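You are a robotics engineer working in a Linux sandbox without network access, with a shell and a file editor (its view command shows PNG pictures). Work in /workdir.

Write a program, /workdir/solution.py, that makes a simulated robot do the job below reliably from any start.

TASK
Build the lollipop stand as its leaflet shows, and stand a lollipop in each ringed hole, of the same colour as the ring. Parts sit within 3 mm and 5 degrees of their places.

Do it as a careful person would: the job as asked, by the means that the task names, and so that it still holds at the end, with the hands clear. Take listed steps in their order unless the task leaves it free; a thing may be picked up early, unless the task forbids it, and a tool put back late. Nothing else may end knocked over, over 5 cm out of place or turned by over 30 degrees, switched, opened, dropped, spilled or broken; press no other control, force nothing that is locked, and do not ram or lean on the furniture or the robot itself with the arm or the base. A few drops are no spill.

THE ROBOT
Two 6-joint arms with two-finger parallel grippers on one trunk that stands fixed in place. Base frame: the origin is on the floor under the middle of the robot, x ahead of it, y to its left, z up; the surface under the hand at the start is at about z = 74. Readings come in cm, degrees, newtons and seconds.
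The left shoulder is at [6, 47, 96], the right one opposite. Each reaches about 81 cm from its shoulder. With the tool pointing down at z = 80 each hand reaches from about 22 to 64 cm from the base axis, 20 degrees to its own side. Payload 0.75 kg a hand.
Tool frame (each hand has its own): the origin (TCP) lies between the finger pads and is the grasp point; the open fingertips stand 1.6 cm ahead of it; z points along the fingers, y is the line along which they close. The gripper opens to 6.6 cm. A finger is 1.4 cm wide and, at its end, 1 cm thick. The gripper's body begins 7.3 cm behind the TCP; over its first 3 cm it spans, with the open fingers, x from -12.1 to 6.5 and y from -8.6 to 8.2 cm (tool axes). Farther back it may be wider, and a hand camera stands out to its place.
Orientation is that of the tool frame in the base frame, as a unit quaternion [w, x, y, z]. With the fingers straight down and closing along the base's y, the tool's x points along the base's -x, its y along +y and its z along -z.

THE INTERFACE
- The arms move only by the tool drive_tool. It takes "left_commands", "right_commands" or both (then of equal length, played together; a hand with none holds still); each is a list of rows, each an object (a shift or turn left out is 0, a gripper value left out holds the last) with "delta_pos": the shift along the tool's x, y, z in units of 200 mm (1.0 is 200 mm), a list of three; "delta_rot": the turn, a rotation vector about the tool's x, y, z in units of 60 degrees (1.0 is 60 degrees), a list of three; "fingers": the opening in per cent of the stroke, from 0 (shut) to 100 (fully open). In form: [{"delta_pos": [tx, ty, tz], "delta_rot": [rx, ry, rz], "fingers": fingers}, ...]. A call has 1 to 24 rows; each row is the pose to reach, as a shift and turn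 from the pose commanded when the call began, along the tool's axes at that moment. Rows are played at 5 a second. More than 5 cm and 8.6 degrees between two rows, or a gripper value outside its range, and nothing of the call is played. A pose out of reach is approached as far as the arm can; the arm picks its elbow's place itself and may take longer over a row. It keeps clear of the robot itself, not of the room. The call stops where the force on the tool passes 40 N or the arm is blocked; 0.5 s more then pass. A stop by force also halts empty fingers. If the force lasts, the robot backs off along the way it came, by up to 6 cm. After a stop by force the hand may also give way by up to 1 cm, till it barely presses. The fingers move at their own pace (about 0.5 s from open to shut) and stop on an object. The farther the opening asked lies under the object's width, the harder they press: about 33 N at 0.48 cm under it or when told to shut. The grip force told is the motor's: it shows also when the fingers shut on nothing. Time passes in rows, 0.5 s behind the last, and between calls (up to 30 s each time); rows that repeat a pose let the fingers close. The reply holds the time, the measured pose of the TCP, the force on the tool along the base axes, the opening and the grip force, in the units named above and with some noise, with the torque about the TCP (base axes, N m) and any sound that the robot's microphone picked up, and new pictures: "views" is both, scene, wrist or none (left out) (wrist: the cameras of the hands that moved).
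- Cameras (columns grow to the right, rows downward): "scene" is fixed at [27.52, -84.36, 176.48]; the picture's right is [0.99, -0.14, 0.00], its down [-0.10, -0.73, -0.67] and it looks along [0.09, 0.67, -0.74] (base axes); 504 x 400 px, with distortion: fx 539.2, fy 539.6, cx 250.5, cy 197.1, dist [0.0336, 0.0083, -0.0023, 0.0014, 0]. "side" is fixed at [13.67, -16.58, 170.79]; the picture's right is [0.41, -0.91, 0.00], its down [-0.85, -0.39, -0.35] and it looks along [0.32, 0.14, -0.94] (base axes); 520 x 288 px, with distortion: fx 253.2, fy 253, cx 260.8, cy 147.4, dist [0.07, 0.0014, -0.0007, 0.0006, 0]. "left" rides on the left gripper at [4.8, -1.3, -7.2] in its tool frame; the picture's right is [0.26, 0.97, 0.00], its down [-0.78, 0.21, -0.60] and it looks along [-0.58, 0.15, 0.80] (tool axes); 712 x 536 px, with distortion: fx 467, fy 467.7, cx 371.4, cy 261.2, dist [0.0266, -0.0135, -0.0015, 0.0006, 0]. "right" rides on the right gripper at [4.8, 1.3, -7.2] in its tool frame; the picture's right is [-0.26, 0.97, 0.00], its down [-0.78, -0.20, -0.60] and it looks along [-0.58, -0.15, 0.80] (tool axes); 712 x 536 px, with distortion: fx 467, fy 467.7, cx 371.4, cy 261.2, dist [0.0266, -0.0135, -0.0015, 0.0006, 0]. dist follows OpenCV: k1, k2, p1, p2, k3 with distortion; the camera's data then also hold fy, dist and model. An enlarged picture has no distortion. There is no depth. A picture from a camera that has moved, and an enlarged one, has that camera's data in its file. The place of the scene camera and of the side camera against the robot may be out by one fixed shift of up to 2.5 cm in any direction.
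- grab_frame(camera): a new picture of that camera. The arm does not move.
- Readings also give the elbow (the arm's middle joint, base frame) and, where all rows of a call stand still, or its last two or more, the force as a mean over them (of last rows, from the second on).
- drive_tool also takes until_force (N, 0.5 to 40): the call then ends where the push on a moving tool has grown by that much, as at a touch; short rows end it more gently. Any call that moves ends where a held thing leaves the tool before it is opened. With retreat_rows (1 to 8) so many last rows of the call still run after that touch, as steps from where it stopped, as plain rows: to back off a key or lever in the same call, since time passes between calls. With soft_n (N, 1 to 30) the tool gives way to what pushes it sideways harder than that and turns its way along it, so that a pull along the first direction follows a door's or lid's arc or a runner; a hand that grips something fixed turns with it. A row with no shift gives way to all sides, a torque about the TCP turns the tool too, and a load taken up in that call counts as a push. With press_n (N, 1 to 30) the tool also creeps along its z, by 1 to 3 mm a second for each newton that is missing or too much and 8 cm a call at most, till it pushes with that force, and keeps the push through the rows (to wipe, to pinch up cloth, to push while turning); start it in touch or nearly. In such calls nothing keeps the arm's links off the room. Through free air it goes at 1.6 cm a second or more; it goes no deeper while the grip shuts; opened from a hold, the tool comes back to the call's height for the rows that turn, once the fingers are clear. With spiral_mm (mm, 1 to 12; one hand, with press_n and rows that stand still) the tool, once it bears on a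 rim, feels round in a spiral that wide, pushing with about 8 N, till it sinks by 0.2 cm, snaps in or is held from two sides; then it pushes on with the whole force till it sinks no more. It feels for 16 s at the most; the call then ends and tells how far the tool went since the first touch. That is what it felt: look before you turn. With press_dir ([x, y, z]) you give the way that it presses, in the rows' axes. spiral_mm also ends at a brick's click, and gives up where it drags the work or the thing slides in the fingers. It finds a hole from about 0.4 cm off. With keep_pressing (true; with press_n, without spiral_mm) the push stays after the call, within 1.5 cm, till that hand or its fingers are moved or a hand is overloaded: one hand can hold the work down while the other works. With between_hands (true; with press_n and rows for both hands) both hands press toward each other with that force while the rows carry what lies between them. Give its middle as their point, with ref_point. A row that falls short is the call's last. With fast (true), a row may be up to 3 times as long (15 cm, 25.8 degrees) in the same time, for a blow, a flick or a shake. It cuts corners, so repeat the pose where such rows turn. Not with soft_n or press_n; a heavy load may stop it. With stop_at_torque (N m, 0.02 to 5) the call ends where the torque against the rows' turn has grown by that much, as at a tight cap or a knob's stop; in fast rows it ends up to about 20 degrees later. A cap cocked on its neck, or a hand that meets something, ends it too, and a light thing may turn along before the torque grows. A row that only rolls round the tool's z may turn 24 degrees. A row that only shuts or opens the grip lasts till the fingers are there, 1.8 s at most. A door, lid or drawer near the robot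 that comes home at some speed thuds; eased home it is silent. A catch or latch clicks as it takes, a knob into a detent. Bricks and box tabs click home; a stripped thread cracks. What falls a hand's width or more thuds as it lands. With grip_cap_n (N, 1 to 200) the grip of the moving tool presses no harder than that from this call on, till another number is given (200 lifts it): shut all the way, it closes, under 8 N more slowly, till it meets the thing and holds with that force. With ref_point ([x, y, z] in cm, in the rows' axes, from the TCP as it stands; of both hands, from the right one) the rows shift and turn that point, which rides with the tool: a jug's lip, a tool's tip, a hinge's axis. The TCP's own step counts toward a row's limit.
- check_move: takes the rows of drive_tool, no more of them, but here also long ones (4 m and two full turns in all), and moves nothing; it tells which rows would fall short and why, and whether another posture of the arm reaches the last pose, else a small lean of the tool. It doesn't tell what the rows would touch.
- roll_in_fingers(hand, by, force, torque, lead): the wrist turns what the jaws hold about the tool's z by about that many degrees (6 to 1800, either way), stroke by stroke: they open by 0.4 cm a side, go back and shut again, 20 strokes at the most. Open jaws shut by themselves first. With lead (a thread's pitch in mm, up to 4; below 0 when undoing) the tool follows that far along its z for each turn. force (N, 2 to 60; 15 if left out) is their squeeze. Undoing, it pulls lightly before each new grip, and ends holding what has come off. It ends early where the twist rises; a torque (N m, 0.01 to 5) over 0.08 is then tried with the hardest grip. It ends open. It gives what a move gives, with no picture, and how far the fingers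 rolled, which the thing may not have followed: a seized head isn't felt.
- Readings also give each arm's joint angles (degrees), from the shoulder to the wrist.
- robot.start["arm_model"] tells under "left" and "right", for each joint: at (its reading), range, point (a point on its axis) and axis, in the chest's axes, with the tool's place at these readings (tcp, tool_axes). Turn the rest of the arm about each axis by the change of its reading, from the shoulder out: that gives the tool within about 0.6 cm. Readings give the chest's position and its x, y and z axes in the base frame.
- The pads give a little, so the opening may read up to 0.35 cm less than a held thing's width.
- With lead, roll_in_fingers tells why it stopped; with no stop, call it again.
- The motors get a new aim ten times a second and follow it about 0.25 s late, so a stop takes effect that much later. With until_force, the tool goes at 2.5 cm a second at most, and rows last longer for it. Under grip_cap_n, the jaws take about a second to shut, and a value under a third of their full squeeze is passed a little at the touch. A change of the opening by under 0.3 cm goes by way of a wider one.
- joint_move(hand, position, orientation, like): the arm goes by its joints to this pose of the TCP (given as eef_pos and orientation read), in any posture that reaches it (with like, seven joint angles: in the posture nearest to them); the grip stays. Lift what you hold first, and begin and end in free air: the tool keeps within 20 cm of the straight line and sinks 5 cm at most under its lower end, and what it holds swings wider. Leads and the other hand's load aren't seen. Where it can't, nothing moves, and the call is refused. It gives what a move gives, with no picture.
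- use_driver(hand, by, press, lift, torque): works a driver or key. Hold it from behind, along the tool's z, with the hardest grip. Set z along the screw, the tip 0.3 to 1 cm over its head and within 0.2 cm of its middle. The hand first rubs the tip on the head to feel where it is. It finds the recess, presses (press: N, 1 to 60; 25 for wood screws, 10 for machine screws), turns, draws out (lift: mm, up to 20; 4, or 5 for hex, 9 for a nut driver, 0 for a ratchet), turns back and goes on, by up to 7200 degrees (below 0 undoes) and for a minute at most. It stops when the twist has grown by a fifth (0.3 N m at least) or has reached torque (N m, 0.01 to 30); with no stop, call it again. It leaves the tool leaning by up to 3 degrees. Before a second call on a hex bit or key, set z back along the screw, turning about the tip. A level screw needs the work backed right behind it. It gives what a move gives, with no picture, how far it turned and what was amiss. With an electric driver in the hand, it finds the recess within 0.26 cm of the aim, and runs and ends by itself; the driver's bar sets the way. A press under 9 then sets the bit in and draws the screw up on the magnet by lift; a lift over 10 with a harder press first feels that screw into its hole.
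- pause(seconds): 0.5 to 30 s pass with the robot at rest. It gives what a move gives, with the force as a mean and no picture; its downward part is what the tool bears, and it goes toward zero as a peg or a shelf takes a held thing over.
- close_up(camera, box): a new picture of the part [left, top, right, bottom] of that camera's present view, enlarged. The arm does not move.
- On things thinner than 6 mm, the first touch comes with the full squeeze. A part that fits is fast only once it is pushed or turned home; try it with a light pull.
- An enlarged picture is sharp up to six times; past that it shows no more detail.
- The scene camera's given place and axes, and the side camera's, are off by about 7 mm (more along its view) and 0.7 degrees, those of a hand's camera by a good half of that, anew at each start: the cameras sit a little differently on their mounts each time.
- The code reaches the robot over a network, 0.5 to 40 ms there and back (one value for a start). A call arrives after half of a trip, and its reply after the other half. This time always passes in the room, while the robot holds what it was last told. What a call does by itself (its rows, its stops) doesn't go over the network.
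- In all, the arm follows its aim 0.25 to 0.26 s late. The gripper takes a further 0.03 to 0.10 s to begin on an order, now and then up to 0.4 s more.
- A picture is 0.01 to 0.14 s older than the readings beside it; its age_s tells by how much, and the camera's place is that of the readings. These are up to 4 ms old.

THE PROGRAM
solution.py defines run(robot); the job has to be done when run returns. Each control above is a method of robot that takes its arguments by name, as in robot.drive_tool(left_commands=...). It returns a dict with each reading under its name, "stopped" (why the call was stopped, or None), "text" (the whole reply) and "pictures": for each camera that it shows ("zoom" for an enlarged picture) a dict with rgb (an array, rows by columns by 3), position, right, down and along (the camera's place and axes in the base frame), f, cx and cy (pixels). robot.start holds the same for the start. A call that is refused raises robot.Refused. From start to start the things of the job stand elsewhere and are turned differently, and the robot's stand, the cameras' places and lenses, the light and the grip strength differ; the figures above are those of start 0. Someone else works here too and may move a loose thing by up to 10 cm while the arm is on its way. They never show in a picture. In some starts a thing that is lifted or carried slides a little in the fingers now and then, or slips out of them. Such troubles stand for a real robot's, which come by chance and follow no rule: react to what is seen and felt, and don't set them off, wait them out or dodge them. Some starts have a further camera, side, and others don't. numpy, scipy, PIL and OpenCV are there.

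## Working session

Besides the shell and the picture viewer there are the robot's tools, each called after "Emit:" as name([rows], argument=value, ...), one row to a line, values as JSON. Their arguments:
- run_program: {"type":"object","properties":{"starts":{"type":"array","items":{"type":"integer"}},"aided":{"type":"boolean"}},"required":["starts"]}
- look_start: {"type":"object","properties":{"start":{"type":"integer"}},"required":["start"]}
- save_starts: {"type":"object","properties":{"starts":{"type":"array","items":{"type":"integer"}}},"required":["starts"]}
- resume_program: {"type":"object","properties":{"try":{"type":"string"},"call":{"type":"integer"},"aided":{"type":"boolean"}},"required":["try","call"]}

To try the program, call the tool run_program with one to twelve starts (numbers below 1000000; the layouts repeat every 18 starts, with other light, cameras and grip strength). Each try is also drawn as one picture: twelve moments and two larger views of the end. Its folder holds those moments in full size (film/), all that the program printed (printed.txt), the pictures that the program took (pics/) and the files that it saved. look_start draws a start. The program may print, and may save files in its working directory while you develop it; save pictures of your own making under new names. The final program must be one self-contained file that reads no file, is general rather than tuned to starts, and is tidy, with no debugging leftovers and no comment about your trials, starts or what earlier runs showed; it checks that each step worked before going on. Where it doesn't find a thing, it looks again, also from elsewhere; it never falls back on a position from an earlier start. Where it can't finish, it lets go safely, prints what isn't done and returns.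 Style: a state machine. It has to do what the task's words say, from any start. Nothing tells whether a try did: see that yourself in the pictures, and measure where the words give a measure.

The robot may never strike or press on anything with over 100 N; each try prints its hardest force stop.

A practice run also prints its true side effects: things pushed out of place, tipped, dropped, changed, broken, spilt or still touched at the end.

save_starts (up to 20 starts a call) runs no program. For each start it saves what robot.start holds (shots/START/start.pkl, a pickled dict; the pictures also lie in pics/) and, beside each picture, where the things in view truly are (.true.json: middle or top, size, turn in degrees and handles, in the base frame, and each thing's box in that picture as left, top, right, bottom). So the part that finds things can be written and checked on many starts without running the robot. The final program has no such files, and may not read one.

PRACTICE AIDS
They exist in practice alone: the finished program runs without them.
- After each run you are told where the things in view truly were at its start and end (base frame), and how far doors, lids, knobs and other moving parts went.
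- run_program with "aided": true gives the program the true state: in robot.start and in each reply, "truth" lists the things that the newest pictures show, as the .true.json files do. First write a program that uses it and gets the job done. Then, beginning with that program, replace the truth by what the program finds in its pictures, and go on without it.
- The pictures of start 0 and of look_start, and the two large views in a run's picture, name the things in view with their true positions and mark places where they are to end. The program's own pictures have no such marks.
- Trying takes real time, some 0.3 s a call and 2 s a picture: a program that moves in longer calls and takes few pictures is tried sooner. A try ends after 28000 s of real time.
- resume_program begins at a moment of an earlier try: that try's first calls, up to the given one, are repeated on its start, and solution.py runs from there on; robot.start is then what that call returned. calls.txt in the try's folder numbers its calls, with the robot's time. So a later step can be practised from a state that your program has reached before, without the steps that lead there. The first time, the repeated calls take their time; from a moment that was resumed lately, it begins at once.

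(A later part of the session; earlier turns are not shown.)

```bash
cd /workdir; cat src/a_geometry.py; cat dev/build.sh dev/stop2.py
```

```text
"""Builds the lollipop stand and stands a lollipop in each ringed hole.

Lengths are in cm, angles in degrees, and a pose is a 4 x 4 matrix.
"""
import contextlib
import copy
import itertools
import math
from dataclasses import dataclass, field

import cv2
import numpy as np
from scipy.optimize import least_squares
from scipy.spatial.distance import cdist
from scipy.spatial.transform import Rotation


# ---------------------------------------------------------------- geometry

UP = np.array([0.0, 0.0, 1.0])


def norm(v):
    return np.linalg.norm(v, axis=-1)


def unit(v):
    v = np.asarray(v, float)
    return v / np.maximum(norm(v), 1e-12)[..., None]


def rot(vector):
    """Rotation matrix of a rotation vector."""
    return cv2.Rodrigues(np.radians(np.asarray(vector, float)))[0]


def rotvec(R):
    return np.degrees(Rotation.from_matrix(R).as_rotvec())


def about_axis(axis, angles):
    """Rotations about a coordinate axis, for one angle or an array of them."""
    angles = np.radians(angles)
    i, j = (axis + 1) % 3, (axis + 2) % 3
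    R = np.zeros(np.shape(angles) + (3, 3))
    R[..., axis, axis] = 1
    R[..., i, i] = R[..., j, j] = np.cos(angles)
    R[..., j, i] = np.sin(angles)
    R[..., i, j] = -R[..., j, i]
    return R


def rx(angles):
    return about_axis(0, angles)


def ry(angles):
    return about_axis(1, angles)


def rz(angles):
    return about_axis(2, angles)


def pose(R=np.eye(3), p=(0, 0, 0)):
    T = np.zeros(np.broadcast_shapes(np.shape(R)[:-2], np.shape(p)[:-1]) + (4, 4))
    T[..., :3, :3], T[..., :3, 3], T[..., 3, 3] = R, p, 1
    return T


def shift(x=0.0, y=0.0, z=0.0):
    return pose(p=(x, y, z))


def inv(T):
    R = np.swapaxes(T[..., :3, :3], -1, -2)
    return pose(R, -(R @ T[..., :3, 3:])[..., 0])


def apply(T, points):
    """Points moved by a pose; with several poses, one set of points for each."""
    offset = T[:3, 3] if T.ndim == 2 else T[..., None, :3, 3]
    return np.asarray(points, float) @ np.swapaxes(T[..., :3, :3], -1, -2) + offset


def from_twist(x):
    return pose(rot(x[:3]), x[3:6])


def to_twist(T):
    return np.concatenate([rotvec(T[..., :3, :3]), T[..., :3, 3]], -1)


def angle_between(a, b):
    return np.degrees(np.arccos(np.clip(np.sum(unit(a) * unit(b), -1), -1, 1)))


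def wrap(angle):
    return (angle + 180) % 360 - 180


def heading(v):
    v = np.asarray(v)
    return np.degrees(np.arctan2(v[..., 1], v[..., 0]))


def turn_onto(a, b):
    """The smallest rotation that takes direction a to direction b."""
    axis = np.cross(a, b)
    if norm(axis) < 1e-9:
        axis = np.cross(a, np.eye(3)[np.argmin(np.abs(a))])
    return rot(unit(axis) * angle_between(a, b))


def levelled(T):
    """The same pose with its z axis set upright."""
    return pose(turn_onto(T[:3, 2], UP) @ T[:3, :3], T[:3, 3])


def blend(A, B, t):
    R = A[:3, :3] @ rot(t * rotvec(A[:3, :3].T @ B[:3, :3]))
    return pose(R, A[:3, 3] + t * (B[:3, 3] - A[:3, 3]))


def grid(*ranges):
    """Every combination of the values, as one flat array for each range."""
    return [values.ravel() for values in np.meshgrid(*ranges, indexing='ij')]


def tool_axes(azimuth, lean, roll=0.0):
    """Fingers leaning from straight down toward the azimuth; roll 0 has the camera underneath."""
    return rz(azimuth) @ ry(180 - np.asarray(lean)) @ rz(roll)
#!/bin/sh
# usage: build.sh [final | extra files]
cd /workdir
if [ "$1" = final ]; then cat src/*.py > solution.py; else cat src/*.py dev/hook.py "$@" > solution.py; fi
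python3 -m py_compile solution.py

def _stop(job, name):
    DEV['rec'] = DEV.get('rec', 0) + (name == 'recover')
    return DEV['rec'] >= 4
DEV['stop'] = _stop
```

```bash
cd /workdir; cat src/h_plan.py
```

```text
# ---------------------------------------------------------------- planning

WORLD = np.eye(4)
ROBOT_BODY = block(WORLD, (-30, 18), (-60, 60), (0, 83.5))
DETOUR, NUDGE = 5.0, 4.0  # the costs of laying a part down on the way, and of rolling it aside


def table_top(height):
    return block(WORLD, (10, 120), (-100, 100), (0, TABLE + height))


@dataclass(eq=False)
class Seat:
    """A place on a board, the points where the part goes in, the parts that may go there, and the one that is there."""
    name: str
    board: Board
    place: np.ndarray
    mouths: list
    takers: list
    part: Part = None

    def entries(self):
        return apply(self.board.pose, self.mouths)

    def offsets(self, at, home):
        """How far a part is from its home, at each point where it goes in."""
        return apply(at @ inv(home), self.entries()) - self.entries()


@dataclass
class Take:
    """The ways in which an arm can take a part by a hold: the part's poses in the tool, and their costs."""
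    arm: Arm
    part: Part
    hold: Hold
    helds: np.ndarray
    costs: np.ndarray

    def only(self, rows):
        return Take(self.arm, self.part, self.hold, self.helds[rows], self.costs[rows])


@dataclass(order=True)
class Move:
    """An arm takes a part, held at a pose in its tool, to a goal: into a seat or, without one, onto the table.

    Instead it may nudge the part, by sweeping the open fingers along their closing line, or straighten it.
    """
    cost: float
    arm: Arm = field(default=None, compare=False)
    part: Part = field(default=None, compare=False)
    hold: Hold = field(default=None, compare=False)
    held: np.ndarray = field(default=None, compare=False)
    goal: np.ndarray = field(default=None, compare=False)
    seat: Seat = field(default=None, compare=False)
    action: str = field(default='grasp', compare=False)
    sweep: float = field(default=0.0, compare=False)


NO_MOVE = Move(np.inf)


def is_above_table(tools, gap):
    spheres = hand_spheres(gap)
    return np.min(apply(tools, spheres[:, :3])[..., 2] - spheres[:, 3], -1) > TABLE - 0.3


class Bench:
    """What is known of the things on the table, and the choice of the next move."""

    def __init__(self, arms):
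        self.arms = arms
        self.base, self.shelf, self.sign = base, shelf, sign = Base('base'), Shelf('shelf'), Sign('sign')
        self.posts = [Post('post'), Post('post')]
        lollipops = {colour: Lollipop(colour) for colour in (*shelf.rings, *base.rings, 'brown')}
        self.lollipops = list(lollipops.values())
        self.parts = [base, shelf, sign, *self.posts, *self.lollipops]
        pins = [(*xy, 2 * Post.half + Post.pin) for xy in base.holes]
        slot = [(shelf.slot[0], y, 0) for y in (-Sign.half_tab, Sign.half_tab)]
        self.steps = [
            [Seat('post', base, shift(*xy, Post.half), [(*xy, 0)], self.posts) for xy in base.holes],
            [Seat('shelf', base, shift(base.holes[0][0], 0, 2 * Post.half + shelf.size[2]), pins, [shelf])],
            [Seat('sign', shelf, shift(*shelf.slot, Sign.tab - Sign.depth), slot, [sign])],
            *([Seat(lollipops[colour].name, board, shift(*xy, Lollipop.length - Lollipop.depth), [(*xy, 0)],
                    [lollipops[colour]]) for colour, xy in board.rings.items()] for board in (shelf, base))]
        self.seats = [seat for step in self.steps for seat in step]
        self.table, self.clutter, self.marked = None, [], None
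        self.within_reach, self.failures = set(), []

    def is_loose(self, part):
        return part is not self.base and all(seat.part is not part for seat in self.seats)

    def is_at_hand(self, part):
        return part.pose is not None and self.is_loose(part)

    def filled(self):
        return sum(seat.part is not None for seat in self.seats)

    def missing(self):
        return [part for part in self.parts if part.pose is None]

    def home(self, seat):
        """Where a seat's part is to be, also while the shelf is not yet up."""
        if self.is_loose(seat.board):
            return self.home(self.steps[1][0]) @ seat.place
        return seat.board.pose @ seat.place

    def move_stand(self, board, seen):
        """Shifts the base and all that is built on it over the table, so that a board comes to where it was seen."""
        turn = rz(heading(seen[:3, 0]) - heading(board.pose[:3, 0]))
        change = pose(turn, (seen[:3, 3] - turn @ board.pose[:3, 3]) * [1, 1, 0])
        for part in self.parts:
            if not self.is_loose(part):
                part.pose = change @ part.pose
        return change

    def find_parts(self, views):
        """Maps the table and finds all that is loose on it, but for a part that is known to be half in its seat."""
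        self.table, self.clutter, self.within_reach = TableMap(self.base.pose, views), [], set()
        for part in self.parts:
            if self.is_loose(part) and not self.is_at_a_seat(part):
                part.pose = None

        def is_free(point):
            return clearance(point[None], 0, self.things()) > 0.3
        for part in self.missing():
            if part is self.shelf:
                fits = filter(None, (find_board(part, view, TABLE + part.size[2]) for view in views))
                part.pose = max(fits, key=Fit.matched, default=NOT_FOUND).pose
            elif part is self.sign:
                part.pose = find_sign(part, self.table).pose
            else:
                part.pose = (find_post if part in self.posts else find_lollipop)(part, self.table, is_free).pose
        self.clutter, self.marked = self.table.clutter(self.things())

    def bare_outline(self, part, at):
        """A part's outline at a pose, without what the other things hide of it."""
        solids = self.things(part)

        def outline(eye):
            edges = part.outline(eye)
            points = apply(at, np.vstack([edge.points for edge in edges]))
            hidden = ~is_in_sight(apply(at, [eye]), points, solids)[0]
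            return list(map(Edge.without, edges, np.split(hidden, np.cumsum([len(edge.points) for edge in edges]))))
        return outline

    def sight(self, seat, part, at, views):
        """Fits a part that is thought to be in a seat, at about this pose."""
        mouth, outline = inv(at) @ pose(p=seat.entries().mean(0)), self.bare_outline(part, at)
        leans = pose(rot([(0, 0, 0), (3.5, 0, 0), (-3.5, 0, 0), (0, 3.5, 0), (0, -3.5, 0)]))
        fits = (fit_outline(outline, views, at, doubt(2.5, (0.1, 0.1, 0.5), mouth), (22, 14, 9, 6, 4), start=start)
                for start in at @ mouth @ leans @ inv(mouth))
        return max(fits, key=Fit.matched)

    def is_home(self, seat, part, fit, most_rise=0.4):
        """Whether a fit shows the part upright and all the way down in its seat."""
        home = self.home(seat) @ part.turns
        home = home[np.argmin(norm(rotvec((inv(home) @ fit.pose)[:, :3, :3])))]
        offsets, tilt = seat.offsets(fit.pose, home), angle_between(fit.pose[:3, 2], home[:3, 2])
        dev_print('     home?', seat.name, offsets.ravel(), tilt)
        return part.is_seen(fit) and tilt < 8 and norm(offsets[:, :2]).max() < 0.8 and offsets[:, 2].max() < most_rise

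    def check_seats(self, views):
        """Checks the filled seats that are in view and bear nothing else; those not in order count as empty again."""
        filled = [seat for seat in self.seats if seat.part]
        bearing = self.posts * (not self.is_loose(self.shelf)) + [seat.board for seat in filled]
        for seat in filled:
            part = seat.part
            if part not in bearing:
                part.pose = self.home(seat)
                fit = self.sight(seat, part, part.pose, views)
                if fit.seen() >= part.telling and not self.is_home(seat, part, fit):
                    part.pose, seat.part = fit.pose if part.is_seen(fit) else None, None

    def lean(self, views):
        """By how many degrees the sign leans backward in its slot."""
        seat = self.steps[2][0]
        fit = self.sight(seat, self.sign, self.home(seat), views)
        return 90 - angle_between(fit.pose[:3, 2], self.shelf.pose[:3, 0])

    def is_at_a_seat(self, part):
        return part.pose is not None and any(norm(part.pose[:3, 3] - self.home(seat)[:3, 3]) < 2
                                             for seat in self.seats if part in seat.takers)

    def solids(self, *without, filled=()):
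        return [ROBOT_BODY, table_top(-0.4), *self.things(*without, filled=filled)]

    def things(self, *without, filled=()):
        """All that is on the table, but for some parts, and as if some more seats were filled."""
        coming = [seat for seat in filled if seat.part is None]
        gone = [*without, *(part for seat in coming for part in seat.takers if self.is_loose(part))]
        solids = [s for part in self.parts if part.pose is not None and part not in gone for s in part.solids()]
        return self.clutter + solids + [s for seat in coming for s in seat.takers[0].solids(self.home(seat))]

    def takes(self, part, at, hold, solids, for_seat=False):
        """How each arm can take a part at a pose by a hold."""
        helds = part.grips(at, hold)
        lean = angle_between(helds[:, 2, :3] @ at[:3, :3].T, -UP)
        costs = hold.cost + (part.grip_cost(helds) if for_seat else (lean / 40) ** 2)
        near = [solid for solid in solids if solid.distance(at[None, :3, 3])[0] < 12]
        tools, tips, body = at @ inv(helds), hand_spheres(hold.opening)[:12], part.spheres()
        settled = apply(tools @ part.settled(helds, hold), body[:, :3])
        least = min(clearance(apply(at, body[:, :3]), body[:, 3], near), 0) - 0.3
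        usable = (np.isfinite(costs) & (clearance(apply(tools, tips[:, :3]), tips[:, 3], near) > 0.1)
                  & (clearance(settled, body[:, 3], near) > least))
        for arm in self.arms:
            take = Take(arm, part, hold, helds[usable], costs[usable])
            take.costs += self.mishaps(take) + arm.access(tools[usable], solids + part.solids(at), hold.opening)
            if np.isfinite(take.costs).any():
                yield take.only(np.isfinite(take.costs))

    def mishaps(self, take):
        """An extra cost for the grips that are like one that has failed."""
        return sum(1.5 * (norm(to_twist(inv(failed.held) @ take.helds) / [8, 8, 8, 1, 1, 1]) < 1.5)
                   for failed in self.failures if failed.part is take.part and failed.arm is take.arm and len(take.helds))

    def taking_cost(self, part, at, holds, solids):
        return min((take.costs.min() for hold in holds for take in self.takes(part, at, hold, solids)), default=np.inf)

    def setting(self, take, seat, solids):
        """The best of these ways to hold a part, for bringing it into its seat."""
        order = np.argsort(take.costs)
        kinds = np.round(np.column_stack([12 * take.helds[order, :3, 2], take.helds[order, :3, 3]]))
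        if isinstance(take.part, Rod):
            take = take.only(order[np.unique(kinds, axis=0, return_index=True)[1]])
        goals = self.home(seat) @ take.part.turns
        costs = take.costs[:, None] + np.zeros(len(goals))
        cost, (i, j) = take.arm.cheapest(shift(z=take.part.drop) @ goals @ inv(take.helds)[:, None], costs,
                                         solids + take.part.solids(goals[0]), take.hold.release)
        return Move(cost, take.arm, take.part, take.hold, take.helds[i], goals[j], seat)

    def laying(self, take, spots, spot_costs):
        """The best of these ways to hold a part, for laying it down on one of the spots."""
        part, helds = take.part, take.part.settled(take.helds, take.hold)
        tools = shift(z=TABLE) @ part.resting @ part.turns @ inv(helds)[:, None]
        tilts = np.abs(tools[..., 2, 1]) + (tools[..., 2, 2] > -0.3)
        pairs = np.arange(len(tools)), np.argmin(tilts, 1)
        rows = np.flatnonzero((tilts[pairs] < 0.1) & is_above_table(tools[pairs], take.hold.release))
        rows = rows[np.argsort(take.costs[rows])[:60]]
        if not len(rows) or not len(spots):
            return NO_MOVE
        goals = spots[:, None] @ part.turns[pairs[1][rows]]
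        cost, (i, j) = take.arm.cheapest(goals @ inv(helds[rows]), spot_costs[:, None] + take.costs[rows],
                                         self.solids(part), take.hold.release)
        return Move(cost + DETOUR, take.arm, part, take.hold, take.helds[rows[j]], goals[i, j])

    def letting_go(self, move):
        """The move that brings a held part, turned as it is, just above a bare place on the table."""
        arm, part = move.arm, move.part
        centres, radii = arm.spheres(arm.read)
        points = self.table.points[6:-6:4, 6:-6:4].reshape(-1, 3)
        points = points[clearance(points[:, None], 0, self.things(part) + [self.marked]) > 5]
        tools = pose(arm.tool[:3, :3], points + (arm.tool[2, 3] - np.min(centres[:, 2] - radii)) * UP)
        cost, (i,) = arm.cheapest(tools, norm(points - arm.tool[:3, 3]) / 40, self.solids(part), move.hold.release)
        return Move(cost, arm, part, move.hold, move.held, tools[i] @ move.held)

    def spots(self, part):
        """Poses in which a part could lie on bare table, and what the lack of room around each costs."""
        points = self.table.points[6:-6:5, 6:-6:5].reshape(-1, 1, 3)
        spots = (pose(rz(np.arange(0, 360, 20)), points) @ part.resting).reshape(-1, 4, 4)
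        spheres = part.spheres()
        centres = apply(spots, spheres[:, :3])
        room = clearance(centres, spheres[:, 3], self.things(part) + [self.marked])
        good = (room > 1.5) & self.table.covers(centres, 2).all(1)
        away = norm(spots[good, :2, 3] - self.base.pose[:2, 3]) / 40
        return spots[good], np.clip(4 - room[good], 0, 4) ** 2 / 8 + away ** 2

    def onward(self, part, seat, spots, solids):
        """For each spot, the cost of taking a part from there into its seat."""
        rest, hold = shift(z=TABLE) @ part.resting, part.holds[0]
        helds = part.grips(rest, hold)
        costs = np.where(is_above_table(rest @ inv(helds), hold.opening), part.grip_cost(helds), np.inf)
        best = np.full(len(spots), np.inf)
        for arm in self.arms:
            take = Take(arm, part, hold, helds, costs)
            for move in sorted(self.setting(take.only([i]), seat, solids) for i in np.argsort(costs)[:12])[:3]:
                if move < NO_MOVE:
                    best = np.minimum(best, move.cost + arm.access(spots @ inv(move.held), solids, hold.opening))
        return best

    def direct(self, part, seat):
        """The best move of a part straight into its seat."""
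        solids = self.solids(part)
        return min((self.setting(take, seat, solids) for hold in part.holds if hold.for_seat
                    for take in self.takes(part, part.pose, hold, solids, True)), default=NO_MOVE)

    def staged(self, part, seat, filled=()):
        """The best move that lays a part where it can be taken well for its seat, once some more seats are filled."""
        best = NO_MOVE
        if part.resting is not None:
            spots, costs = self.spots(part)
            costs += self.onward(part, seat, spots, self.solids(part, filled=filled))
            spots, costs = spots[np.isfinite(costs)], costs[np.isfinite(costs)]
            for hold in part.holds:
                if len(spots) and DETOUR + costs.min() + hold.cost + 1 < best.cost:
                    takes = self.takes(part, part.pose, hold, self.solids(part))
                    best = min([best, *(self.laying(take, spots, costs) for take in takes)])
        return best

    def nudge(self, lollipop):
        """The best sweep of the open fingertips across a lollipop's head that rolls it to where it can be taken."""
        hold, head, solids, body = lollipop.straddle, lollipop.pose[:3, 3], self.solids(lollipop), lollipop.spheres()
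        lean, flip, height = grid(np.arange(-42, 43, 6), (1, -1), (0.3, 0.8))
        least = min(clearance(apply(lollipop.pose, body[:, :3]), body[:, 3], solids), 0.3) - 0.2
        moves = []
        for azimuth, sweep in itertools.product(range(0, 360, 15), (1.5, 2.3, 3.5)):
            way = rz(azimuth)[:, 0]
            goal = lollipop.rolled((sweep - 0.5) * way)
            if clearance(apply(goal, body[:, :3]), body[:, 3], solids) > least:
                R = tool_axes(azimuth - 90 * flip, lean, 180)
                lift = height + 0.5 + 0.25 * np.abs(R[:, 2, 0])
                tools = pose(R, head + lift[:, None] * UP - 1.1 * R[:, :, 2])
                for arm in self.arms:
                    costs = (arm.access(tools, solids + lollipop.solids(), hold.opening) + height + sweep / 4
                             + arm.access(pose(p=sweep * way) @ tools, solids, hold.opening) + (lean / 40) ** 2)
                    tool = tools[np.argmin(costs)]
                    moves.append(Move(costs.min() / 2, arm, lollipop, hold, inv(tool) @ lollipop.pose, goal,
                                      action='nudge', sweep=sweep * (way @ tool[:3, 1])))
        for move in moves:
            move.cost += 3 * max(2 - clearance(move.goal[None, :3, 3], lollipop.radius, self.things(lollipop)), 0)
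        moves = [move for move in sorted(moves)[:12] if move < NO_MOVE]
        for move in moves:
            move.cost += NUDGE + min(self.taking_cost(lollipop, move.goal, lollipop.holds[:4], solids), 15)
        return min(moves, default=NO_MOVE)

    def straightening(self, lean):
        """The best sweep of one finger that pushes the top of the leaning sign a little past upright."""
        sign, hold, home = self.sign, self.sign.straddle, self.home(self.steps[2][0])
        pivot, sweep = shift(z=Sign.depth / 2 - Sign.tab), -2.0 * np.sign(lean)
        sign.pose = home @ pivot @ pose(ry(lean)) @ inv(pivot)
        start = home @ shift(x=np.sign(sweep) * ((hold.opening - hold.width) / 2 + 0.18) - sweep)
        moves = []
        for take in self.takes(sign, start, hold, self.solids(sign), True):
            held = take.helds[np.argmin(take.costs)]
            moves.append(Move(take.costs.min(), take.arm, sign, hold, held @ inv(start) @ sign.pose, home,
                              action='straighten', sweep=sweep * held[1, 0]))
        return min(moves, default=NO_MOVE)

    def best(self, part, seat):
        move = self.direct(part, seat)
        return move if move.cost < DETOUR else min(move, self.staged(part, seat))

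    def clearing(self, stand):
        """A move that lays out a lollipop which would be hard to take once the stand is up, if there is one."""
        stuck = []
        for seat in self.seats:
            part = seat.takers[0]
            if part in self.lollipops and self.is_at_hand(part) and part not in self.within_reach:
                solids = self.solids(part, filled=stand)
                if not self.is_behind(part) and self.taking_cost(part, part.pose, part.holds[:1], solids) < 1.5:
                    self.within_reach.add(part)
                    continue
                move = self.staged(part, seat, stand)
                if move < NO_MOVE:
                    return move
                stuck.append(part)
        return min(map(self.nudge, stuck), default=NO_MOVE)

    def next_move(self):
        """The next move in the leaflet's order."""
        empty = [seat for seat in self.seats if seat.part is None]
        stand = [seat for seat in empty if seat.takers[0] not in self.lollipops]
        step = next(step for step in self.steps if empty[0] in step)

        def moves():
            if stand:
                yield self.clearing(stand)
            for seat in filter(empty.__contains__, step):
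                yield min((self.best(part, seat) for part in seat.takers if self.is_at_hand(part)), default=NO_MOVE)
            yield from (self.nudge(part) for seat in step for part in seat.takers
                        if part in self.lollipops and self.is_at_hand(part))
        return next((move for move in moves() if move < NO_MOVE), NO_MOVE)

    def is_behind(self, part):
        x, y, _ = apply(inv(self.base.pose), part.pose[:3, 3])
        return x > 0 and abs(y) < Base.size[1] / 2 + 5
```

```bash
cd /workdir; cat src/k_job.py
```

```text
# ---------------------------------------------------------------- the job

MOST_EFFORT, MOST_LOOKS, MOST_TRIES, MOST_LEAN = 40, 3, 4, 2.6
SLIDING = (0, 0, 1), (0.3, 0.3, 0)  # how far the stand may have turned and slid on the table
SURVEY = ((-13, 5), (-13, 18), (-12, 32), (1, 34), (12, 34), (22, 30), (11, 18), (12, 5))


def spread_out(postures, costs, count, taken):
    """Picks postures that are at ease and differ as much as they can, in a short order."""
    scale = np.array([25, 15, 20, 50, 25, 90])
    chosen = []
    for _ in range(count):
        distance = np.min([norm((postures - q) / scale) for q in [taken, *chosen]], 0)
        chosen.append(postures[np.argmax(distance - costs)])
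    ordered = [taken]
    while chosen:
        ordered.append(chosen.pop(np.argmin([np.abs(q - ordered[-1]).max() for q in chosen])))
    return ordered[1:]


class Job:
    """The state machine: each state is a method that returns the next one, or raises a Setback."""

    def __init__(self, robot):
        self.arms = [Arm(robot, 'right'), Arm(robot, 'left')]
        self.arms[1].other, self.arms[0].other = self.arms
        self.bench = Bench(self.arms)
        self.base = self.bench.base
        self.chance = np.random.default_rng(0)
        self.is_calibrated = False
        self.views, self.looks, self.leans = [], 0, []
        self.move, self.aim, self.postures, self.tries = None, None, [], 0

    def work(self, state):
        """Runs the states. It gives up after too many moves and setbacks without a further seat filled."""
        effort, most_filled = 0, 0
        while state and effort < MOST_EFFORT:
            try:
                state = state()
            except Setback as setback:
                print(f'Setback: {setback}.')
                state = self.recover
            effort += (state == self.choose) + 3 * (state == self.recover)
            if state == self.choose and self.bench.filled() > most_filled:
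                effort, most_filled = 0, self.bench.filled()
        self.finish()

    # -- getting about and looking

    def obstacles(self, arm):
        """What the arm must keep clear of. Until the table is mapped, it counts as covered with tall things."""
        solids = [arm.other.solid()]
        if self.base.pose is None:
            return solids + [ROBOT_BODY, table_top(16), block(WORLD, (50, 120), (-100, 100), (0, TABLE + 30))]
        if self.bench.table is None:
            solids += [block(self.base.pose, (14, 60), (-100, 100), (-3, 26)), table_top(14.5)]
        return solids + self.bench.solids()

    def park(self, arm):
        goal = arm.chain.joints(pose(tool_axes(0, 30, 0), (38, arm.side * 50, TABLE + 32)))
        goal[3:] = 0, 60, np.clip(arm.read[5], -120, 120)
        if np.abs(goal - arm.read)[:3].max() > 8:
            arm.travel(goal, self.obstacles(arm))

    def sight_postures(self, arm, target, distances, leans, rolls=(0, 180), steepest=50):
        poses = np.concatenate([arm.viewpoints(target, d, leans, rolls) for d in distances])
        slant = angle_between((poses @ arm.camera)[:, :3, 3] - target, UP)
        q, strain, room = arm.rate(poses, self.obstacles(arm) + [table_top(14.5)])
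        good = (room > 2) & (slant < steepest)
        return q[good], strain[good], slant[good]

    def look_at(self, arm, target, slant=0, points=None):
        """A view of a target from about this far off the vertical, showing as many of the points as it can."""
        q, strain, slants = self.sight_postures(arm, target, (34, 40, 46), np.arange(-15, 76, 10))
        if not len(q):
            return None
        costs = strain + np.abs(slants - slant) / 25 + np.abs(q - arm.read).max(1) / 120
        if points is not None:
            costs += 5 * (1 - arm.share_shown(arm.chain.tool(q), points, self.bench.things()))
        arm.travel(q[np.argmin(costs)], self.obstacles(arm), FULL_GAP, look=True)
        return arm.view()

    def look_around(self, arm):
        """Looks at each part of the table on the arm's side; each further round goes to other viewpoints."""
        for x, y in SURVEY:
            target = apply(self.base.pose, (x, arm.side * y, -Base.size[2]))
            around = target + [(0, 0, 0), (5, 0, 0), (-5, 0, 0), (0, 5, 0), (0, -5, 0)]
            if np.min(sum(view.shows(around, 45) for view in self.views)) < 3 + 2 * self.looks:
                aside = self.chance.uniform(-4, 4, 3) * [1, 1, 0] * bool(self.looks)
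                self.views += filter(None, [self.look_at(arm, target + aside, 15 * self.looks)])

    def look_at_stand(self, arm):
        """Two views of the stand, from which its place is brought up to date."""
        bench, base = self.bench, self.base
        boards = [board for board in (base, bench.shelf) if not bench.is_loose(board)]
        points = np.vstack([board.landmarks() for board in boards])
        targets = apply(base.pose, [(-2, -3, 7), (-2, 3, 7)])
        views = [view for target, slant in zip(targets, (45, 25)) if (view := self.look_at(arm, target, slant, points))]
        known, covariance = base.pose, doubt(0.01, 0.01) + doubt(*SLIDING)
        finds = (fit.pose for view in views if (fit := find_board(base, view, known[2, 3])))
        for guess in itertools.chain([known], finds):
            bench.move_stand(base, guess)
            fit = fit_outline(bench.bare_outline(base, base.pose), views, base.pose, covariance, (20, 12, 8, 4, 3))
            if base.is_seen(fit):
                bench.move_stand(base, fit.pose)
                return views
        bench.move_stand(base, known)
        raise Setback('the base is not where it was')

    def close_views(self):
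        """Views of the part to be taken, from near its grip and with the tool turned as for the grip."""
        arm, part = self.move.arm, self.move.part
        shifts = np.stack(grid((0, -3, 3, 6), (0, -2.5, 2.5, -5, 5), (-APPROACH, -8, -11)), -1)
        poses = part.pose @ inv(self.move.held) @ pose(p=shifts)
        q, strain, room = arm.rate(poses, self.obstacles(arm), FULL_GAP)
        strays, sizes = pose(p=np.stack(grid((-0.8, 0.8), (-0.8, 0.8), [0]), -1)), np.zeros(len(poses))
        for i in np.flatnonzero(room > 1):
            eye = (inv(part.pose) @ poses[i] @ arm.camera)[:3, 3]
            points = np.vstack([edge.points for edge in part.outline(eye)])
            shown = arm.pictures(poses[i] @ strays, apply(part.pose, points))
            flat = np.float32(points @ turn_onto(UP, unit(eye)))[shown.any(0), :2]
            sizes[i] = shown.mean() * math.sqrt(cv2.contourArea(cv2.convexHull(flat))) if len(flat) else 0
        if not sizes.any():
            arm.travel(arm.joints(poses[0]), self.obstacles(arm), self.move.hold.opening, look=True)
            yield arm.view()
            return
        merits = np.where(sizes > 0, sizes / sizes.max() - 0.02 * norm(shifts) - 0.1 * np.minimum(strain, 5), -np.inf)
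        for _ in range(MOST_LOOKS):
            best = np.argmax(merits)
            arm.travel(q[best], self.obstacles(arm), FULL_GAP, look=True)
            yield arm.view()
            merits -= 0.5 * (norm(shifts - shifts[best]) < 4)

    # -- states: getting to know the table

    def find_base(self):
        def views():
            yield from (arm.view() for arm in self.arms)
            for x, y in ((45, 0), (45, -20), (45, 20), (32, 0), (58, 0)):
                arm = self.arms[y > 0]
                self.park(arm.other)
                yield self.look_at(arm, np.array([x, y, TABLE]), self.chance.uniform(0, 30))
        for view in filter(None, views()):
            fit = find_board(self.base, view, TABLE + Base.size[2])
            if fit:
                self.base.pose = levelled(fit.pose)
                return self.calibrate_arms
        raise Setback('the base is not to be seen')

    def calibrate_arms(self):
        """Each camera views the base from many postures, which tells how far its arm's readings are out."""
        self.views, sightings = [], []
        for arm in self.arms:
            self.park(arm.other)
            middle = apply(self.base.pose, (-1.5, 0, 0))
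            q, strain, _ = self.sight_postures(arm, middle, (24, 30), np.arange(-10, 71, 10), range(-135, 181, 45), 40)
            for goal in spread_out(q, 0.7 * strain, 8, arm.read) if len(q) else ():
                arm.travel(goal, self.obstacles(arm), look=True)
                view = arm.view()
                self.views.append(view)
                fit = find_board(self.base, view, self.base.pose[2, 3])
                if fit:
                    sightings.append((view, Fit(view.local(fit.pose), fit.information, fit.counts)))
            if sum(view.arm == arm.name for view, _ in sightings) < 4:
                raise Setback(f'the {arm.name} camera has too few views of the base')
            self.base.pose, misfits = calibrate(self.arms, sightings, self.base.pose)
            dev_print(arm.name, misfits, arm.errors, self.base.pose[:3, 3], heading(self.base.pose[:3, 0]))
            if np.median(misfits) > 3:
                raise Setback(f'the views of the {arm.name} camera disagree')
            for view in self.views:
                viewer = self.arms[view.arm == 'left']
                view.at = viewer.chain.tool(view.joints) @ viewer.camera
            self.look_around(arm)
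        self.is_calibrated = True
        return self.find_parts

    def survey(self):
        for arm in self.arms:
            self.park(arm.other)
            if not self.views:
                self.views = self.look_at_stand(arm)
                self.bench.check_seats(self.views)
            self.look_around(arm)
        return self.find_parts

    def find_parts(self):
        self.bench.find_parts(self.views)
        self.looks += 1
        if self.bench.missing() and self.looks < MOST_LOOKS:
            return self.survey
        self.views, self.looks = [], 0
        return self.choose

    # -- states: moving one part

    def choose(self):
        self.move, self.postures, self.tries = None, [], 0
        if self.bench.filled() == len(self.bench.seats):
            return self.inspect
        move = self.bench.next_move()
        if not move < NO_MOVE:
            raise Setback('no part that is next in turn can be reached')
        self.move = move
        return self.approach

    def approach(self):
        """Takes a close look at the part and brings the open fingers before it."""
        move = self.move
        arm, part, hinge = move.arm, move.part, pose(p=move.part.pose[:3, 3])
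        self.park(arm.other)
        covariance = doubt((0.7, 0.7, 8), (0.4, 0.4, 0.1), inv(part.pose) @ hinge)
        fits = (part.refit([view], part.pose, covariance, hinge) for view in self.close_views())
        fit = next(filter(part.is_located, fits), None)
        if fit:
            part.pose, tool = fit.pose, fit.pose @ inv(move.held)
            if not np.isfinite(arm.access(tool[None], self.bench.solids(), move.hold.opening, -0.15)[0]):
                return self.choose
            arm.travel(arm.joints(tool @ shift(z=-APPROACH)), self.obstacles(arm), move.hold.opening, look=True)
            last = fit_outline(part.outline, [arm.view()], part.pose, doubt(1, 0.15), (12, 8, 5, 4))
            if last.matched() > 0.5 * fit.share() * last.seen() - 6:
                return getattr(self, move.action)
        if self.bench.is_loose(part):
            part.pose = None
        raise Setback(f'the {part.name} is not where it was')

    def close_in(self):
        arm, tool = self.move.arm, self.move.part.pose @ inv(self.move.held)
        for _ in range(3):
            if not arm.arrive(tool, -2.5 * tool[:3, 2]) or norm(arm.tool[:3, 3] - tool[:3, 3]) < 0.2:
                break
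        dev_print('     miss', arm.tool[:3, 3] - tool[:3, 3], 'F', DEV['last'][arm.name + '_wrist_force'])
        return tool

    def nudge(self):
        """Rolls a lollipop away from what it lies against."""
        arm, part, sweep = self.move.arm, self.move.part, self.move.sweep
        tool = self.close_in()
        arm.glide(tool @ shift(y=sweep))
        dev_print('     swept', inv(tool)[:3] @ arm.tool[:, 3], 'F', DEV['last'][arm.name + '_wrist_force'])
        part.pose = part.rolled(tool[:3, 1] * (sweep - math.copysign(0.5, sweep)))
        arm.slide(shift(z=LIFT) @ arm.tool)
        return self.choose

    def straighten(self):
        """Pushes the sign from its lean until its tab lies along one side of the slot, where friction holds it."""
        move = self.move
        arm, tool = move.arm, move.part.pose @ inv(move.held)
        arm.slide(tool)
        for share in (0.2, 1):
            arm.arrive(tool @ shift(y=share * move.sweep), -0.7 * move.sweep * tool[:3, 1])
            dev_print('     miss', (inv(tool @ shift(y=share * move.sweep)) @ arm.tool)[:3, 3], move.sweep)
        move.part.pose = move.goal
        arm.slide(tool)
        arm.slide(tool @ shift(z=-APPROACH))
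        return self.choose

    def grasp(self):
        move = self.move
        arm, part = move.arm, move.part
        self.close_in()
        arm.set_gap(0)
        dev_print('     gap', arm.gap)
        if not move.hold.is_filled(arm.gap):
            raise Setback(f'the fingers missed the {part.name}')
        part.pose = None
        self.carry_as(part.settled(move.held, move.hold))
        arm.slide(shift(z=LIFT) @ arm.tool, look=bool(move.seat))
        self.check_grip()
        if move.seat:
            self.measure_held(arm.view(), (2, 4, 2), (0.3, 0.1, 0.3))
        return self.carry

    def check_grip(self):
        if not self.move.hold.is_filled(self.move.arm.gap):
            raise Setback(f'the {self.move.part.name} has slipped out of the fingers')

    def carry_as(self, held):
        spheres = self.move.part.spheres()
        self.move.held = self.aim = held
        self.move.arm.load = np.column_stack([apply(held, spheres[:, :3]), spheres[:, 3]])

    def fit_held(self, views, turn, slide):
        """Finds the held part in the tool frame; it may have turned and slid between the fingers by about so much."""
        arm, part, held = self.move.arm, self.move.part, self.move.held
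        views = [view.in_frame(arm.tool) for view in views]
        self.check_grip()
        fit = part.refit(views, held, doubt(turn, slide, inv(held) @ shift(z=PAD)), pose(rx(-90), PAD * UP))
        if fit.matched() < 0.25 * fit.seen() - 3:
            raise Setback(f'the {part.name} is not in the hand as it was')
        return fit

    def measure_held(self, view, turn, slide):
        fit = self.fit_held([view], turn, slide)
        self.carry_as(fit.pose)
        return fit

    def carry(self):
        move = self.move
        arm, tool = move.arm, shift(z=2.5 + move.part.depth * bool(move.seat)) @ move.goal @ inv(move.held)
        if move.seat and isinstance(move.part, Lollipop):
            tool = shift(z=-1) @ tool @ shift(z=-2)
        arm.travel(arm.joints(tool), self.obstacles(arm))
        self.check_grip()
        return self.line_up if move.seat else self.lay_down

    def lay_down(self):
        move = self.move
        move.arm.arrive(shift(z=0.1) @ move.goal @ inv(move.held), 2 * UP)
        self.check_grip()
        self.bench.within_reach.add(move.part)
        return self.release

    def line_up(self):
        """Measures where the part and its seat are, and holds it over the seat."""
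        move = self.move
        self.tries += 1
        if self.tries > MOST_TRIES:
            raise Setback(f'the {move.part.name} does not go into its seat')
        if isinstance(move.part, Lollipop):
            self.sight_tip()
        else:
            move.arm.arrive(shift(z=move.part.depth + 1.0) @ move.goal @ inv(move.held), 1.5 * UP, look=True)
            self.measure_held(move.arm.view(), (1, 4, 1), (0.3, 0.05, 0.3))
            self.postures = self.postures or self.lookouts()
            self.aim = self.fit_held(self.watch(2), 2, 0.3).pose
        for _ in range(5):
            move.arm.arrive(shift(z=move.part.depth + 0.6) @ move.goal @ inv(self.aim), 1.5 * UP)
            dev_note(self, 'hover')
            if norm(self.offsets()[:, :2]).max() < 0.12:
                break
        return self.insert

    def sight_tip(self):
        """Measures a lollipop and its hole by the hand's own camera, with the tip showing against the ring."""
        move = self.move
        arm, part = move.arm, move.part

        def from_hole(tool):
            eye, mouth = (tool @ arm.camera)[:3, 3], move.seat.entries()[0]
            ray = apply(tool @ move.held, -part.length * UP) - eye
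            return eye + ray * (mouth[2] - eye[2]) / ray[2] - mouth

        for _ in range(4):
            tool = shift(z=part.depth + 1.5) @ move.goal @ inv(move.held)
            beside = 0.9 * unit(tool[:3, 1] * [1, 1, 0]) * np.sign(arm.camera[1, 3])
            arm.arrive(pose(p=beside - from_hole(tool)) @ tool, 1.5 * UP, look=True)
            view = arm.view()
            fit = self.measure_held(view, (2, 4, 2), (0.3, 0.05, 0.3))
            self.anchor(view, True)
            dev_print('     tip at', from_hole(arm.tool), 'beside', beside, 'pitch %.1f' % pitch(-move.held[:3, 2]), move.held[:3, 3])
            is_tip_seen = part.is_located(fit) and fit.matched('tip') >= 3 and fit.share('tip') > 0.6
            if is_tip_seen and norm(from_hole(arm.tool) - beside) < 0.3:
                return
        raise Setback(f'the tip of the {part.name} is not to be seen')

    def lookouts(self):
        """Two postures from which the free hand's camera sees the seat and the held part from different sides."""
        move = self.move
        arm, watcher, board = move.arm, move.arm.other, move.seat.board
        mouths = move.seat.entries()
        target = mouths.mean(0) + UP
        poses = np.concatenate([watcher.viewpoints(target, d, np.arange(-30, 91, 10), range(-135, 181, 45))
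                                for d in (21, 27, 34)])
        eyes = (poses @ watcher.camera)[:, :3, 3]
        slant = angle_between(eyes - target, UP)
        poses, eyes, slant = (values[(slant > 25) & (slant < 72)] for values in (poses, eyes, slant))
        tool = move.goal @ inv(move.held)
        sweep = [arm.solid(arm.joints(T)) for T in (tool, tool @ shift(z=-APPROACH))]
        q, strain, room = watcher.rate(poses, self.obstacles(watcher) + sweep)
        good = room > 3
        q, poses, eyes, costs = q[good], poses[good], eyes[good], strain[good] + ((slant[good] - 52) / 25) ** 2
        if not len(q):
            raise Setback(f'the {watcher.name} camera has no view of the seat')
        blockers = [Cloud(*arm.spheres(arm.read, load=NO_LOAD)), *self.bench.things(board)]
        outline = apply(arm.tool, arm.load[:, :3])
        outline = outline[norm(outline - arm.tool[:3, 3]) > 2.5]
        held = move.part.solids(arm.tool @ move.held)
        sights = (mouths + 0.5 * UP, blockers, 3), (board.landmarks(), blockers + held, 5), (outline, blockers, 3)
        for points, solids, weight in sights:
            costs += weight * (1 - watcher.share_shown(poses, points, solids))
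        costs += (norm(eyes - target) / 30) ** 2
        apart = angle_between((eyes - target)[:, None], eyes - target)
        pairs = costs[:, None] + costs + (np.maximum(45 - apart, 0) / 15) ** 2 + cdist(q, q, 'chebyshev') / 200
        return list(q[list(np.unravel_index(np.argmin(pairs), pairs.shape))])

    def watch(self, count):
        """Takes views from so many of the lookouts, the nearest first, and yields each at once."""
        watcher = self.move.arm.other
        for i, q in enumerate(sorted(self.postures, key=lambda q: np.abs(q - watcher.read).max())[:count]):
            if np.abs(q - watcher.read).max() > 4:
                watcher.travel(q, self.obstacles(watcher), FULL_GAP, look=True)
            yield self.anchor(watcher.view(), i == 0)

    def anchor(self, view, may_have_slid):
        """Sets a view right by the seat's board, after bringing the stand's place up to date if it may have slid."""
        board = self.move.seat.board
        covariance = doubt(0.15, 0.08) + may_have_slid * doubt(*SLIDING)
        outline = self.bench.bare_outline(board, board.pose)
        fit = fit_outline(outline, [view], board.pose, covariance, (24, 14, 8, 4, 3), 1.2)
        if fit.matched(*board.rings) < 18:
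            raise Setback(f'the {board.name} is not where it was')
        if may_have_slid:
            self.move.goal = self.bench.move_stand(board, fit.pose) @ self.move.goal
        view.at = board.pose @ inv(fit.pose) @ view.at
        return view

    def offsets(self):
        return self.move.seat.offsets(self.move.arm.tool @ self.aim, self.move.goal)

    def insert(self):
        """Lowers the part into its seat, with a light push and a wiggle where it catches."""
        move = self.move
        arm, part, tool, mouth = move.arm, move.part, move.goal @ inv(self.aim), move.seat.entries().mean(0)
        arm.arrive(shift(z=part.depth - 0.4) @ tool, 1.5 * UP, learn=0)
        dev_note(self, 'entry')
        arm.bear(shift(z=part.depth / 3 + part.drop) @ tool, np.zeros((2, 3)), mouth)
        dev_note(self, 'half')
        for down, sideways in part.pushes:
            wiggle = rz(np.arange(0, 720 * bool(sideways), 60))[:, :, 0] * sideways
            arm.bear(shift(z=part.drop) @ tool, np.vstack([wiggle, np.zeros((2, 3))]) - down * UP, mouth)
            dev_note(self, f'push {down}')
            if self.offsets()[:, 2].max() < 0.1 + 2 * part.drop:
                break
        arm.bear(arm.tool, np.zeros((2, 3)), mouth)
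        if self.offsets()[:, 2].max() < 0.8 and self.is_seen_in():
            return self.release
        arm.slide(shift(z=part.depth + 1.5 - self.offsets()[:, 2].min()) @ arm.tool)
        return self.line_up

    def is_seen_in(self):
        """Whether the free hand's camera, if it watches, shows the held part down in its seat."""
        move, views = self.move, list(self.watch(1))
        fit = self.bench.sight(move.seat, move.part, move.arm.tool @ self.aim, views)
        return not views or self.bench.is_home(move.seat, move.part, fit, 0.8)

    def release(self):
        move = self.move
        arm = move.arm
        move.part.pose, arm.load = move.goal, NO_LOAD
        arm.set_gap(move.hold.release)
        arm.slide(arm.tool @ shift(z=-APPROACH), look=bool(move.seat))
        return self.check if move.seat else self.choose

    def check(self):
        move = self.move
        move.seat.part, views = move.part, [move.arm.view()]
        views += self.watch(1)
        with contextlib.suppress(Setback):
            self.anchor(views[0], False)
        fit = self.bench.sight(move.seat, move.part, move.part.pose, views)
        if not self.bench.is_home(move.seat, move.part, fit):
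            raise Setback(f'the {move.part.name} is not in its seat')
        return self.choose

    # -- states: putting things right, and ending

    def recover(self):
        """Gets the hands clear after a setback. A part that is still held is carried on; else all is found anew."""
        move = self.move
        if not self.is_calibrated:
            return self.find_base
        if move and len(move.arm.load) and move.hold.is_filled(move.arm.gap):
            self.back_off(move.arm, shift(z=3) @ move.arm.tool)
            return self.regain
        if move:
            self.move, move.arm.load = None, NO_LOAD
            self.bench.failures.append(move)
            move.arm.set_gap(move.hold.opening)
            self.back_off(move.arm, move.arm.tool @ shift(z=-3))
        self.views = []
        return self.survey

    def back_off(self, arm, tool):
        if np.isfinite(arm.strain(arm.chain.joints(tool))) and tool[2, 3] < TABLE + 30:
            arm.slide(tool)

    def regain(self):
        """Finds the stand and the held part anew. After too many tries the part is laid down, to be taken afresh."""
        move, bench = self.move, self.bench
        self.tries += 1
        if self.tries <= MOST_TRIES:
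            self.look_at_stand(move.arm.other)
            self.measure_held(move.arm.view(), (2, 8, 2), (0.6, 0.05, 0.6))
        self.park(move.arm.other)
        take, onward = Take(move.arm, move.part, move.hold, move.held[None], np.zeros(1)), NO_MOVE
        is_usable = self.tries <= MOST_TRIES and np.isfinite(move.part.grip_cost(take.helds)[0])
        if move.seat and (is_usable or move.part.resting is None):
            onward, self.tries = bench.setting(take, move.seat, bench.solids()), self.tries % MOST_TRIES
        if not onward < NO_MOVE and move.part.resting is not None:
            bench.failures.append(move)
            onward = bench.laying(take, *bench.spots(move.part))
        if not onward < NO_MOVE:
            onward = bench.letting_go(move)
        if not onward < NO_MOVE:
            raise Setback(f'there is no place for the {move.part.name}')
        self.move, self.aim, self.postures = onward, onward.held, []
        return self.carry

    def inspect(self):
        self.views = []
        for arm in self.arms:
            self.park(arm.other)
            self.views += self.look_at_stand(arm)
        self.bench.check_seats(self.views)
        if self.bench.filled() < len(self.bench.seats):
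            return self.survey
        self.leans.append(self.bench.lean(self.views))
        dev_print('     lean', self.leans)
        if abs(self.leans[-1]) < min(MOST_LEAN, 1.9 + 0.15 * len(self.leans)) or len(self.leans) > 2 * MOST_TRIES:
            return None
        move = self.bench.straightening(self.leans[-1] + 0.3 * np.sum(np.sign(self.leans)))
        self.move = move if move < NO_MOVE else None
        return self.move and self.approach

    def finish(self):
        """Lets go of what is still held, takes the hands clear and tells what is not done."""
        for arm in self.arms:
            with contextlib.suppress(Setback):
                if len(arm.load):
                    move = self.bench.letting_go(self.move)
                    if move < NO_MOVE:
                        arm.travel(arm.joints(move.goal @ inv(move.held)), self.obstacles(arm))
                    arm.load = NO_LOAD
                if self.move and self.move.arm is arm:
                    arm.set_gap(min(arm.gap + 1.1, FULL_GAP))
                    self.back_off(arm, arm.tool @ shift(z=-APPROACH))
                self.park(arm)
        empty = [seat.name for seat in self.bench.seats if seat.part is None]
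        print('Not in place: ' + ', '.join(empty) + '.' if empty else 'The stand is built and filled.')
        if self.leans and abs(self.leans[-1]) >= MOST_LEAN:
            print(f'The sign still leans by {abs(self.leans[-1]):.0f} degrees.')


def run(robot):
    job = Job(robot)
    job.work(job.find_base)
```

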